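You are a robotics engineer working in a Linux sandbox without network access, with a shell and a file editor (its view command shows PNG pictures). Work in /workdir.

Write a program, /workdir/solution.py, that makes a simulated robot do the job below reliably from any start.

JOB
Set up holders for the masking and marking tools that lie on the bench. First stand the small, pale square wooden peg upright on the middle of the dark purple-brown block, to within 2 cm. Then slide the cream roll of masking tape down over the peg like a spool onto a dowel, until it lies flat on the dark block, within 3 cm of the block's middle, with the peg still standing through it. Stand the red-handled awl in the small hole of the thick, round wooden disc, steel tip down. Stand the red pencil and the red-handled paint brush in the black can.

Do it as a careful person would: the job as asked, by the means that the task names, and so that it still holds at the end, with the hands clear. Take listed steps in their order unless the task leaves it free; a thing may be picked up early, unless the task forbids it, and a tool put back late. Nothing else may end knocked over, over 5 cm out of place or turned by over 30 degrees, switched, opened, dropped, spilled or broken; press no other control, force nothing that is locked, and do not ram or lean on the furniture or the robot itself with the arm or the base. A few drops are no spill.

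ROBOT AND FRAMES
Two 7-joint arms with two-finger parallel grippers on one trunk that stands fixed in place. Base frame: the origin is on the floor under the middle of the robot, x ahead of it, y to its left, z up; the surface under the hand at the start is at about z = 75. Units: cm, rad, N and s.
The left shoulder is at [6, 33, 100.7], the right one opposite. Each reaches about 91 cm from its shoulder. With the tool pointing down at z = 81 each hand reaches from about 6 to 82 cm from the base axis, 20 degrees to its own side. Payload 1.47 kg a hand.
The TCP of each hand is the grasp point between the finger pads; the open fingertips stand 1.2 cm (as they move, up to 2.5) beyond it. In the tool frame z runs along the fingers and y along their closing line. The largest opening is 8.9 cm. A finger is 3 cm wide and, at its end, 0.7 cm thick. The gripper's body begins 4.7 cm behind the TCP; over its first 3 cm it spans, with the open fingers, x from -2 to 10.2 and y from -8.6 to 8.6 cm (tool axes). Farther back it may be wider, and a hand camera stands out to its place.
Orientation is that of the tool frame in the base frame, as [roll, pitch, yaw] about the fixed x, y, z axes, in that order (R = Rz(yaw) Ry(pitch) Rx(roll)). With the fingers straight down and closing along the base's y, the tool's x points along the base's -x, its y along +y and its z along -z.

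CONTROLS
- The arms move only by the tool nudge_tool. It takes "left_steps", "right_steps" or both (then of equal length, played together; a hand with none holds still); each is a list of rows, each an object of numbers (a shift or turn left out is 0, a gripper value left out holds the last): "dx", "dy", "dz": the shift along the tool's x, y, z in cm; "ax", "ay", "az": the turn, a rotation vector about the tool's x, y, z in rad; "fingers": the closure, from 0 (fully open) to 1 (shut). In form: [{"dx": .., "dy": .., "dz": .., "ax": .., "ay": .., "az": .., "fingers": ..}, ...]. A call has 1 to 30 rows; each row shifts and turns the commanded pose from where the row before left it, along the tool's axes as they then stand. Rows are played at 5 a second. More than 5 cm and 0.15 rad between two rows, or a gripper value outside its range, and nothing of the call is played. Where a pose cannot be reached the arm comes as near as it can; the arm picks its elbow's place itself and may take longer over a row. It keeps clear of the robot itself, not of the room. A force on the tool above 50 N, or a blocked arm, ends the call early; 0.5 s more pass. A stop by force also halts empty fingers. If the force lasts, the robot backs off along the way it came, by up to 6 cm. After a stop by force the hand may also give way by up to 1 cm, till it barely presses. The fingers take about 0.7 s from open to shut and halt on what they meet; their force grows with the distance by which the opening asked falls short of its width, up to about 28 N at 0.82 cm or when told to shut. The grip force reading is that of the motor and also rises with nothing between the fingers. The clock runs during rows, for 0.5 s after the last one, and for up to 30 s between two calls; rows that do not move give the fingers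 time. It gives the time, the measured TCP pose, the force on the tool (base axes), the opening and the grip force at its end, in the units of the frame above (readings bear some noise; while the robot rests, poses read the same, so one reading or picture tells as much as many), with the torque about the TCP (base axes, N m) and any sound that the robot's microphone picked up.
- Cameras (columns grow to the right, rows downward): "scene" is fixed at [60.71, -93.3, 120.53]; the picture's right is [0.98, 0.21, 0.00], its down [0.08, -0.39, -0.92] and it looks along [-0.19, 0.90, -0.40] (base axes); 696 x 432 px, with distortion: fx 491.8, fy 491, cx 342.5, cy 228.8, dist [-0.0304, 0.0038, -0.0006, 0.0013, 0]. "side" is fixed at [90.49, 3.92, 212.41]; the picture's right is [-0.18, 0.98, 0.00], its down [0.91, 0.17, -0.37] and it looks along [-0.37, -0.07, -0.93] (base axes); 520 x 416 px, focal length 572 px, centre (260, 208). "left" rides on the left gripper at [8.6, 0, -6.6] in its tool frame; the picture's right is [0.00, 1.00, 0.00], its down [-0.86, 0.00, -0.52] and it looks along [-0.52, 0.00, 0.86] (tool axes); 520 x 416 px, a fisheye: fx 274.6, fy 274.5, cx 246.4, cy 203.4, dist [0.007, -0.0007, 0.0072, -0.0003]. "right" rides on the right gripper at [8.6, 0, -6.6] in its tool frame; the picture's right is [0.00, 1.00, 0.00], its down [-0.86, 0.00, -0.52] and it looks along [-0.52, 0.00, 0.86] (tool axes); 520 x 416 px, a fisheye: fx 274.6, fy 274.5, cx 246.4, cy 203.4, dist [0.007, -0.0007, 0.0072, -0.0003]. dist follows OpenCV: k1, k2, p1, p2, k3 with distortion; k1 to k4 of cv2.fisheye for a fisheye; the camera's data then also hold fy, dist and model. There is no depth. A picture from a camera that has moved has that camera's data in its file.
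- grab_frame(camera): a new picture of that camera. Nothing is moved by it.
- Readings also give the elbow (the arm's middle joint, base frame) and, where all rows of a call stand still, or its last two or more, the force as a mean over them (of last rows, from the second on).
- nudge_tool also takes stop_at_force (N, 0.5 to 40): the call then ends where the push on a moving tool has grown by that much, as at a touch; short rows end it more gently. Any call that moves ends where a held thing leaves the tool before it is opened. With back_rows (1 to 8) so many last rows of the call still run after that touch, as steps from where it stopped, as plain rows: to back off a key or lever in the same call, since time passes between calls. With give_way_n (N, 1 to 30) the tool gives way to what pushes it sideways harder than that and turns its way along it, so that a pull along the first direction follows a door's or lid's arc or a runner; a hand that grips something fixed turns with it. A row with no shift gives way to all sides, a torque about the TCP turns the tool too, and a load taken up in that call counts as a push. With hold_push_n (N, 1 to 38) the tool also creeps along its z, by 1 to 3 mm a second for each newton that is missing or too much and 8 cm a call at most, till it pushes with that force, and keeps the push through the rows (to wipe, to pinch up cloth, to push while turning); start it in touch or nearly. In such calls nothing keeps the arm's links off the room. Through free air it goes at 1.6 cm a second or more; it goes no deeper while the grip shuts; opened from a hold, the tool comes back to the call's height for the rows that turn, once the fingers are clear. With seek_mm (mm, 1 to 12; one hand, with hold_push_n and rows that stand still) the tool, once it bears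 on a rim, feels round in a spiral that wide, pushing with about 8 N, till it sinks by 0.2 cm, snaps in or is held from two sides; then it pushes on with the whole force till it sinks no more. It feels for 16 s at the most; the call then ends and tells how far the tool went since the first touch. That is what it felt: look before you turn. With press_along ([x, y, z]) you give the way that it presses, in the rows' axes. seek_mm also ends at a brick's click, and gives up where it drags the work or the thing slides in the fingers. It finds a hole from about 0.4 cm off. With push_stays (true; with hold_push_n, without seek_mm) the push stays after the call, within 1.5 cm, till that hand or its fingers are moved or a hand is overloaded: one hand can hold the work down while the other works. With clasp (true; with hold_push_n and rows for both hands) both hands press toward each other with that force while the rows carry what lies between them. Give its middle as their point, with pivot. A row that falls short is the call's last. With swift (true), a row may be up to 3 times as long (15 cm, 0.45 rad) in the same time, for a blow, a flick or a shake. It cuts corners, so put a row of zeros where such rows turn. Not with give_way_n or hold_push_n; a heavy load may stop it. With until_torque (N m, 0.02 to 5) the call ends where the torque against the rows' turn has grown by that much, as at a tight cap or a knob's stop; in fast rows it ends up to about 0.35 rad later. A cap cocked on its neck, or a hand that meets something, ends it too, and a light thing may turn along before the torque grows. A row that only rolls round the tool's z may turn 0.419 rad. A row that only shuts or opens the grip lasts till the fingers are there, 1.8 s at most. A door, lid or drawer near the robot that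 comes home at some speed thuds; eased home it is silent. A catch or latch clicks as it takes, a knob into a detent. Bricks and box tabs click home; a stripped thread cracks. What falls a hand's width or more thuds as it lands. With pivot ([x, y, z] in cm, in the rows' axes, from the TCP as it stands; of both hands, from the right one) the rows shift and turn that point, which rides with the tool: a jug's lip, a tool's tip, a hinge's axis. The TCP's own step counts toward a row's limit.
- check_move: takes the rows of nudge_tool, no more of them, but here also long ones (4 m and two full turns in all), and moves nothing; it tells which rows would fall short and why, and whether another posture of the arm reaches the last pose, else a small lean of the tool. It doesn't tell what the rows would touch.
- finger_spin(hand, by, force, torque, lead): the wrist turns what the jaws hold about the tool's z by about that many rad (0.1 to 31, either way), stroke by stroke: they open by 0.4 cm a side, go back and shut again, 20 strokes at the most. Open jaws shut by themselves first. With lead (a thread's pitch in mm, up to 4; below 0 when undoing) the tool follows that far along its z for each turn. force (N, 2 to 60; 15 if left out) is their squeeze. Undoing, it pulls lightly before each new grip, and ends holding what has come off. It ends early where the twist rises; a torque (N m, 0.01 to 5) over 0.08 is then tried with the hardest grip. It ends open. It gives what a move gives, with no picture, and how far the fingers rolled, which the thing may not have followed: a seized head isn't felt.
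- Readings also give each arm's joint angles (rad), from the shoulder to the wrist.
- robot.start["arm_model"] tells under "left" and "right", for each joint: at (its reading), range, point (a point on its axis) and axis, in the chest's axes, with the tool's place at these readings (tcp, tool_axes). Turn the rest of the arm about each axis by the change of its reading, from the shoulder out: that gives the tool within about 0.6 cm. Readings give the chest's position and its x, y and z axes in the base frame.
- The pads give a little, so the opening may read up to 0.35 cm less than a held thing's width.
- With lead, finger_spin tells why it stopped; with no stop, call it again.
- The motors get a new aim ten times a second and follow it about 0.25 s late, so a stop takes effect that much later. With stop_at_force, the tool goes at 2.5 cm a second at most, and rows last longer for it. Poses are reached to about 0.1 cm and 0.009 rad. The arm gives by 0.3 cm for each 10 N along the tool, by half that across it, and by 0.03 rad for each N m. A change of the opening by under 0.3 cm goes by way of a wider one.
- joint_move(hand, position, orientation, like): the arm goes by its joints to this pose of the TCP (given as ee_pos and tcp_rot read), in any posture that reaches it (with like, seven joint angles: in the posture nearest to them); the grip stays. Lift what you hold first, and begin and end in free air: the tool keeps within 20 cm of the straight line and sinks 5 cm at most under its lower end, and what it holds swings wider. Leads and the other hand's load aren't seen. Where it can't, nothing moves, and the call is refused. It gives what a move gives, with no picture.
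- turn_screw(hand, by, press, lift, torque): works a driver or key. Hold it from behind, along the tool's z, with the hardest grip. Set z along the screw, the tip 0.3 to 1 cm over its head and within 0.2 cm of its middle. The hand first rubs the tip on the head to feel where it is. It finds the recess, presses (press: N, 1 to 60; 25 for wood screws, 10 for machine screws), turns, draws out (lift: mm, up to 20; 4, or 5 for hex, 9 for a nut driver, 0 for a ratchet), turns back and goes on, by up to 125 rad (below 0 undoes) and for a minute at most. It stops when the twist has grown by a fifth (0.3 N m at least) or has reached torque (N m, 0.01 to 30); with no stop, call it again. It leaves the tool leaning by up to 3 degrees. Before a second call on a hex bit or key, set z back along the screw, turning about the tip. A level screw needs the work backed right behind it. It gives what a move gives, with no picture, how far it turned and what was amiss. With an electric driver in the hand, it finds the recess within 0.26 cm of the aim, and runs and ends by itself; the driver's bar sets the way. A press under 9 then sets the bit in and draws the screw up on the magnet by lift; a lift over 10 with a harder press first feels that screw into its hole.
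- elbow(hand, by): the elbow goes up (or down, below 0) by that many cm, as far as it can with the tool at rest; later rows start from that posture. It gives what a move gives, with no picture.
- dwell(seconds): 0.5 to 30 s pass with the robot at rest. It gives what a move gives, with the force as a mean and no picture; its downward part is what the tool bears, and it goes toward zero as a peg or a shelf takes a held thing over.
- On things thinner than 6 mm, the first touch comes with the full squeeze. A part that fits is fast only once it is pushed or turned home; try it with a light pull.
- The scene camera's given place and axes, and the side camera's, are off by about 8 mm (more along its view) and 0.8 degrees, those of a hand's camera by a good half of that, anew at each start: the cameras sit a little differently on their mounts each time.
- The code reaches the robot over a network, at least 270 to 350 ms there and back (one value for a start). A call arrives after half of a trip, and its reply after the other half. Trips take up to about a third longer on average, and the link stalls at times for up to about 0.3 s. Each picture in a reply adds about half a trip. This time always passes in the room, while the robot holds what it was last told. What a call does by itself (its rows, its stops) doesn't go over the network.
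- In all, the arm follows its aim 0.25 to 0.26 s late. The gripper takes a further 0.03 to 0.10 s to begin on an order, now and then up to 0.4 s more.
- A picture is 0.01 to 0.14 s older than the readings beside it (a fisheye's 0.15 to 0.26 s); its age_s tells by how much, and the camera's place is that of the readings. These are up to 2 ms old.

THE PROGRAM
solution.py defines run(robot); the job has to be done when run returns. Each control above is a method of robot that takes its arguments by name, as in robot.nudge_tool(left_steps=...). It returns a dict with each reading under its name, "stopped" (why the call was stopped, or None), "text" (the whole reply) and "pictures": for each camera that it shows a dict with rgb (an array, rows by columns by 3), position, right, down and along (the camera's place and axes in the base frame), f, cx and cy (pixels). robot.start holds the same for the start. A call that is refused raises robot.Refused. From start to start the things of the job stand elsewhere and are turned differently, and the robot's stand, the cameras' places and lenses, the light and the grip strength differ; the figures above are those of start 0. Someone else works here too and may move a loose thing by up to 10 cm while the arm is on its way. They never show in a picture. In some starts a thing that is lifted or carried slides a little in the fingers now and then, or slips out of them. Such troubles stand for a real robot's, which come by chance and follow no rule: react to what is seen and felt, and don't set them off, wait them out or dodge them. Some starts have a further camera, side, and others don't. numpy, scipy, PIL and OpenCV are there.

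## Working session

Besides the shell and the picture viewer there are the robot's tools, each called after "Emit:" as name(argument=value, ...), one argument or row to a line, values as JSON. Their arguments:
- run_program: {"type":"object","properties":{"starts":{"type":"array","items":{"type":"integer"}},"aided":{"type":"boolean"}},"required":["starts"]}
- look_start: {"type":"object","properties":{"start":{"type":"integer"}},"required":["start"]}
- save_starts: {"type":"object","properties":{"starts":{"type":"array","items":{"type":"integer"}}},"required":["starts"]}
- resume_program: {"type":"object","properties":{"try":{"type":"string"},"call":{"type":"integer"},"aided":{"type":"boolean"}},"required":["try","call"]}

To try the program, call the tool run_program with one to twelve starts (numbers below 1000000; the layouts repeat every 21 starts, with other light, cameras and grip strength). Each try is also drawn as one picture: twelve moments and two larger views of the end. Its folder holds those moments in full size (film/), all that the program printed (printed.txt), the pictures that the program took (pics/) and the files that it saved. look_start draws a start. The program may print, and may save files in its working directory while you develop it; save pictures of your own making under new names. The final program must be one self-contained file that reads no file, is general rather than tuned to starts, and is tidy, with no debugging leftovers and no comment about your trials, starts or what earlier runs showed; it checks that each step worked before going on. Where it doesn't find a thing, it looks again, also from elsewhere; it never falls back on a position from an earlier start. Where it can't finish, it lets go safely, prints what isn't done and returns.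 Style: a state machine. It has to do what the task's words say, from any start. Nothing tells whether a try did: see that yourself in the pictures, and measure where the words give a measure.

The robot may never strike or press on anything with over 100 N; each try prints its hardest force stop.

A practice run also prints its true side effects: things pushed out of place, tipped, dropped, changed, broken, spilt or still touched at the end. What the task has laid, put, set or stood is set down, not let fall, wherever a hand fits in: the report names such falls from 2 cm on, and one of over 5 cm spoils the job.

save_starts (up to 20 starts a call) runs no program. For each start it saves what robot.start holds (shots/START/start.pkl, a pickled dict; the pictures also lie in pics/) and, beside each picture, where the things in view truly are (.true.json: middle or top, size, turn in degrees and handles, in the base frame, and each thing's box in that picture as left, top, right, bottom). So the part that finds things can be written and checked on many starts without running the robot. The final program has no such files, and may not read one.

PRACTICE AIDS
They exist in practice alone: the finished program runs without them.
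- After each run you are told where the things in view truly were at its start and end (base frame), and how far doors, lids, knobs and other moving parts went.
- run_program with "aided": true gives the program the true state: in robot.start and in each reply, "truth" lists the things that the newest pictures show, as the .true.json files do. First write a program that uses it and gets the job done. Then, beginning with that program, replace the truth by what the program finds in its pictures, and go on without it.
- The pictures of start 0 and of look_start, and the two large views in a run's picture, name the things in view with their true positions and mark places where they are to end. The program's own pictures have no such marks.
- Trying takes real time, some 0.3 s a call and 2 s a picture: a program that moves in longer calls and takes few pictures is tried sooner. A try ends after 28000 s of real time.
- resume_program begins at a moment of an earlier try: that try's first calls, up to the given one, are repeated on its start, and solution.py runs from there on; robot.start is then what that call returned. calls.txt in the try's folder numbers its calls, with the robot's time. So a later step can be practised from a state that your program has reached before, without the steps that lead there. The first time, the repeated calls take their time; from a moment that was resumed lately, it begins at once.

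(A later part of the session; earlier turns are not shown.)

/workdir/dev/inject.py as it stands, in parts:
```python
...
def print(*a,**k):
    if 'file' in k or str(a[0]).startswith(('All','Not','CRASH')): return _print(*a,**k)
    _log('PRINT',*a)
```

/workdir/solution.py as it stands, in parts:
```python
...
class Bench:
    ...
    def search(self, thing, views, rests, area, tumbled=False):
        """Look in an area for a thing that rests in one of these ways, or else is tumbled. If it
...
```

```bash
cd /workdir; md5sum solution.py runs/023_start723/solution.py runs/022_start700/solution.py; python3 - <<'Q'
import glob,cv2,numpy as np,re
ims=[]
for s in range(712,724):
    f=sorted(glob.glob(f'/workdir/runs/023_start{s}/film/*.png'))[-1]; im=cv2.resize(cv2.imread(f),(533,333)); cv2.putText(im,str(s),(5,22),0,.7,(0,255,255),2); ims.append(im)
cv2.imwrite('/tmp/m.png',np.vstack([np.hstack(ims[i:i+3]) for i in (0,3,6,9)]))
def lab(D,f):
    im=cv2.imread(f); cv2.putText(im,D+' '+f.split('/')[-1][:-4],(5,20),0,.6,(0,255,255),2); return im
a=[lab('708',f'/workdir/runs/022_start708/pics/{n}.png') for n in ('166_right','174_right','229_right')]
D='/workdir/runs/023_start714/'
fs=[f for f in sorted(glob.glob(D+'pics/*.png')) if '000_' not in f]
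g=[l.split()[:2] for l in open(D+'calls.txt') if 'grab' in l]
print([(x,y,f.split('/')[-1][:-4]) for (x,y),f in zip(g,fs)][-24:])
print(open(D+'calls.txt').read().replace('\n',';')[-1500:])
cv2.imwrite('/tmp/m2.png',np.hstack(a))
slip=[s for s in range(700,724) if re.search('left the tool|not between',open(glob.glob(f'/workdir/runs/02[23]_start{s}/printed.txt')[0]).read())]
slid=[s for s in range(700,724) if 'slid in' in open(glob.glob(f'/workdir/runs/02[23]_start{s}/printed.txt')[0]).read()]
print('slip-outs',slip,sum(open(f).read().count('left the tool') for f in glob.glob('/workdir/runs/02[23]_start*/printed.txt')),'slides',slid)
Q
```

```text
ba410d5e46500d30e9d5febb848c276a  solution.py
ba410d5e46500d30e9d5febb848c276a  runs/023_start723/solution.py
ba410d5e46500d30e9d5febb848c276a  runs/022_start700/solution.py
[('241', '599.2', '279_left'), ('242', '599.9', '280_right'), ('253', '631.9', '292_right'), ('255', '635.5', '294_right'), ('259', '651.2', '298_right'), ('261', '657.4', '301_right'), ('273', '682.9', '313_left'), ('274', '683.5', '314_right'), ('276', '687.5', '317_left'), ('277', '688.2', '318_right'), ('279', '690.9', '320_left'), ('280', '691.5', '321_right'), ('289', '713.4', '330_left'), ('290', '714.1', '331_right'), ('292', '718.9', '333_left'), ('293', '719.5', '334_right'), ('295', '722.3', '336_left'), ('296', '723.0', '337_right'), ('308', '757.5', '350_right'), ('311', '763.1', '353_right'), ('314', '773.1', '357_left'), ('316', '777.8', '359_left'), ('319', '786.0', '362_right'), ('322', '792.7', '365_right')]
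move;259 651.2 s grab_frame;260 657.0 s nudge_tool;261 657.4 s grab_frame;262 660.3 s nudge_tool;263 663.1 s nudge_tool;264 664.2 s nudge_tool;265 665.5 s nudge_tool;266 667.2 s nudge_tool;267 669.7 s nudge_tool;268 673.1 s joint_move;269 675.1 s joint_move;270 677.1 s joint_move;271 680.6 s joint_move;272 682.5 s joint_move;273 682.9 s grab_frame;274 683.5 s grab_frame;275 687.2 s nudge_tool;276 687.5 s grab_frame;277 688.2 s grab_frame;278 690.5 s nudge_tool;279 690.9 s grab_frame;280 691.5 s grab_frame;281 695.3 s nudge_tool;282 697.2 s nudge_tool;283 700.1 s joint_move;284 702.1 s joint_move;285 704.7 s joint_move;286 708.2 s joint_move;287 710.2 s joint_move;288 713.0 s joint_move;289 713.4 s grab_frame;290 714.1 s grab_frame;291 718.5 s nudge_tool;292 718.9 s grab_frame;293 719.5 s grab_frame;294 721.9 s nudge_tool;295 722.3 s grab_frame;296 723.0 s grab_frame;297 731.2 s nudge_tool;298 734.5 s nudge_tool;299 738.0 s nudge_tool;300 739.2 s nudge_tool;301 741.5 s nudge_tool;302 744.6 s nudge_tool;303 747.1 s joint_move;304 749.2 s joint_move;305 751.4 s joint_move;306 754.8 s joint_move;307 757.1 s joint_move;308 757.5 s grab_frame;309 760.8 s joint_move;310 762.7 s joint_move;311 763.1 s grab_frame;312 769.1 s joint_move;313 772.7 s joint_move;314 773.1 s grab_frame;315 777.3 s joint_move;316 777.8 s grab_frame;317 782.2 s joint_move;318 785.6 s joint_move;319 786.0 s grab_frame;320 790.2 s joint_move;321 792.2 s joint_move;322 792.7 s grab_frame;323 797.1 s joint_move;
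slip-outs [700, 710, 711, 712, 713, 714, 717] 12 slides [711, 716, 720]
```

View /tmp/m.png

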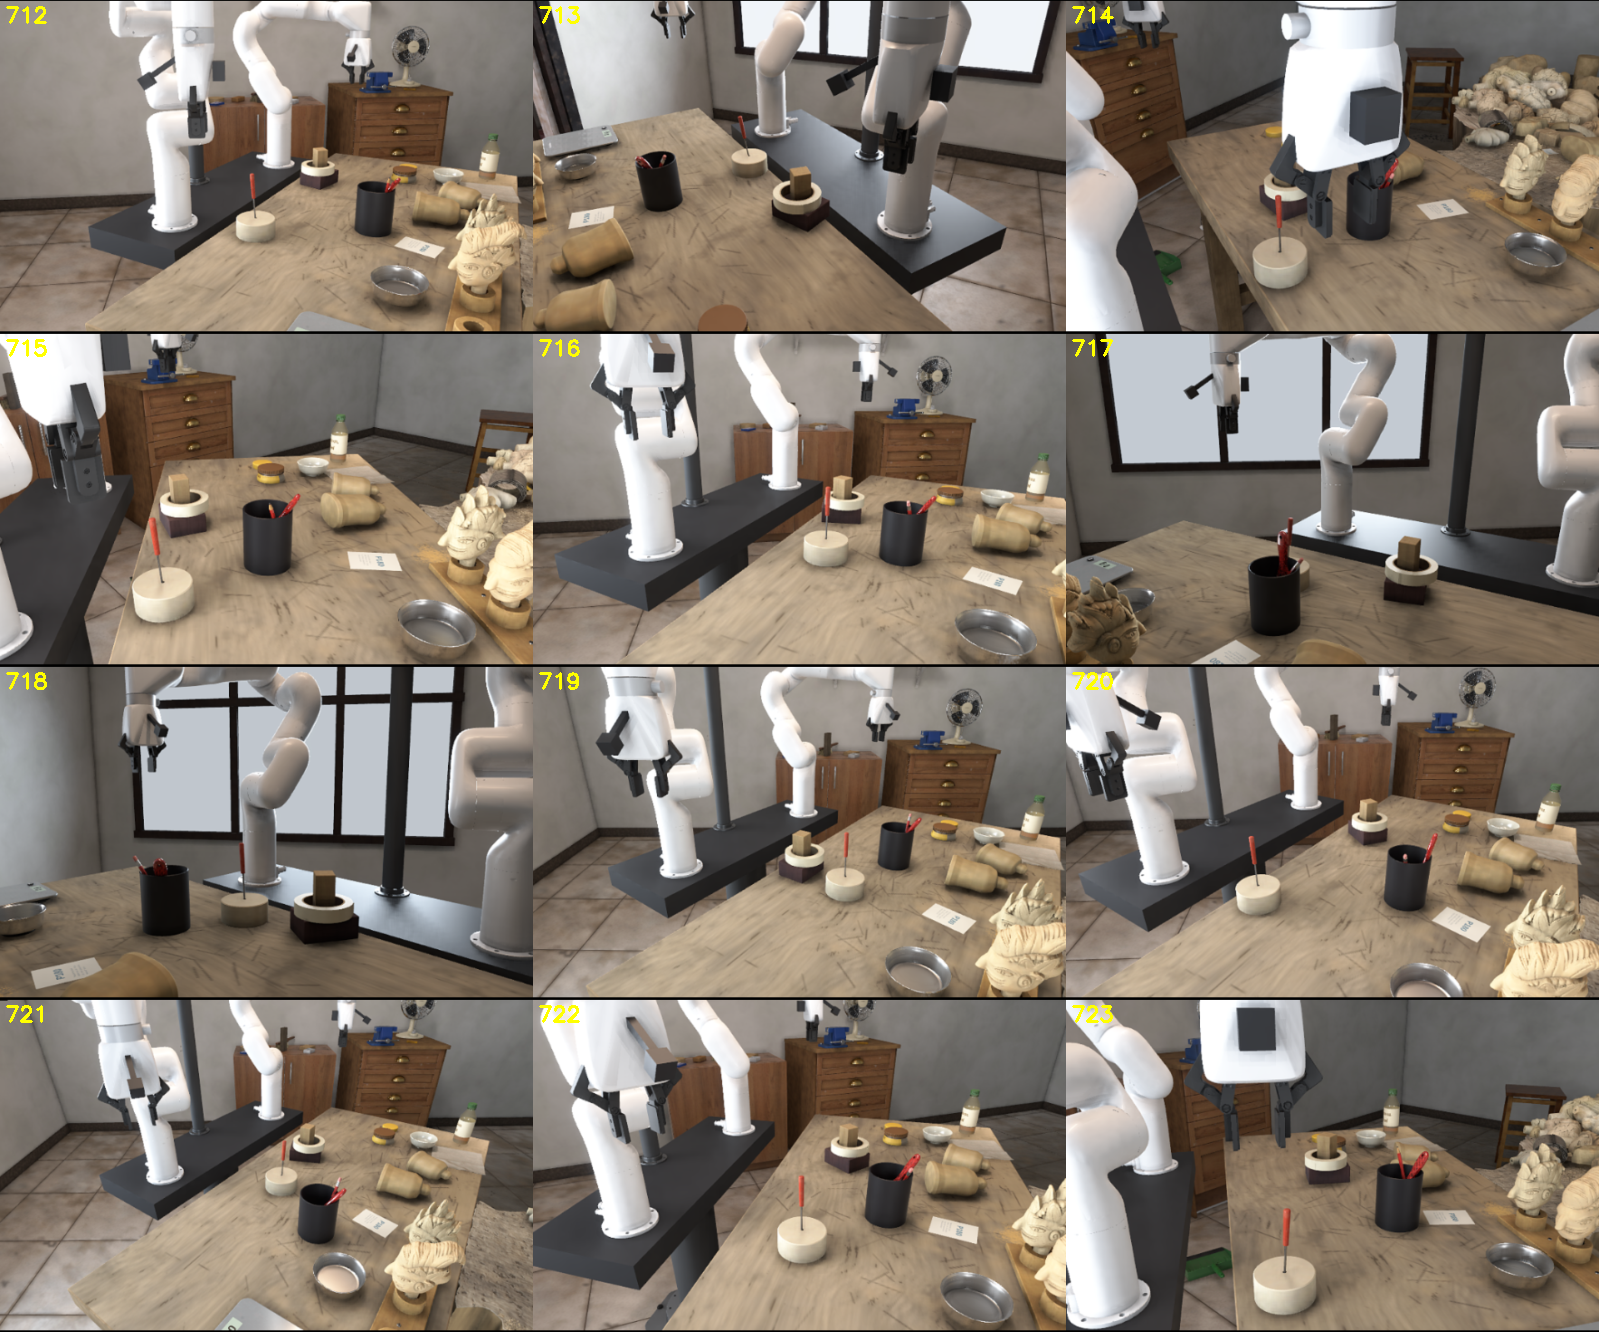

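View /tmp/m2.png

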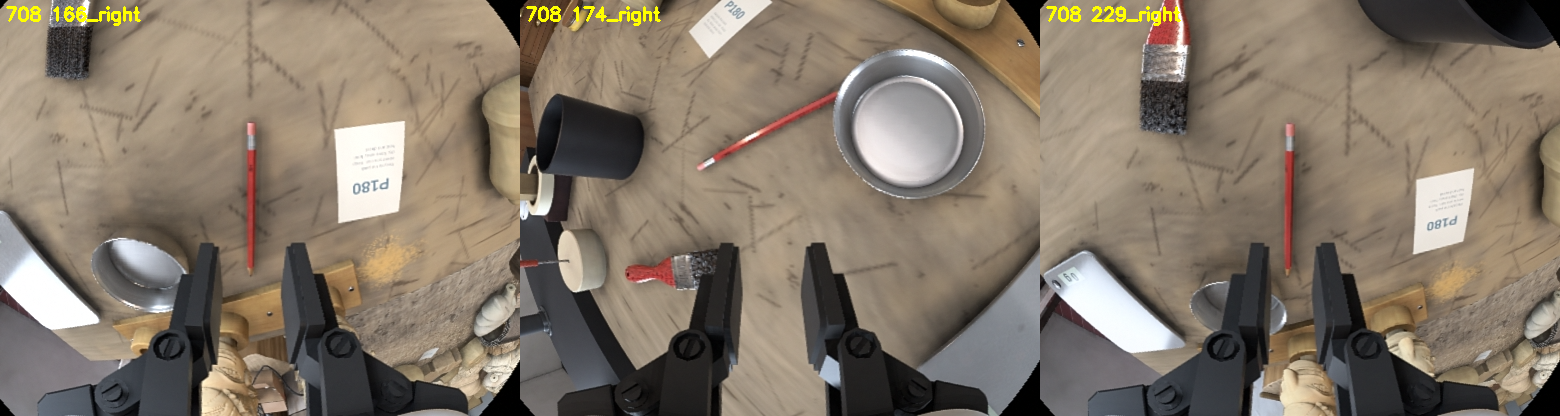

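```bash
cd /workdir && md5sum solution.py dev/solution_022.py && python3 -c "import ast;ast.parse(open('solution.py').read());print('parses')" && wc -l solution.py
```

```text
ba410d5e46500d30e9d5febb848c276a  solution.py
ba410d5e46500d30e9d5febb848c276a  dev/solution_022.py
parses
2136 solution.py
```

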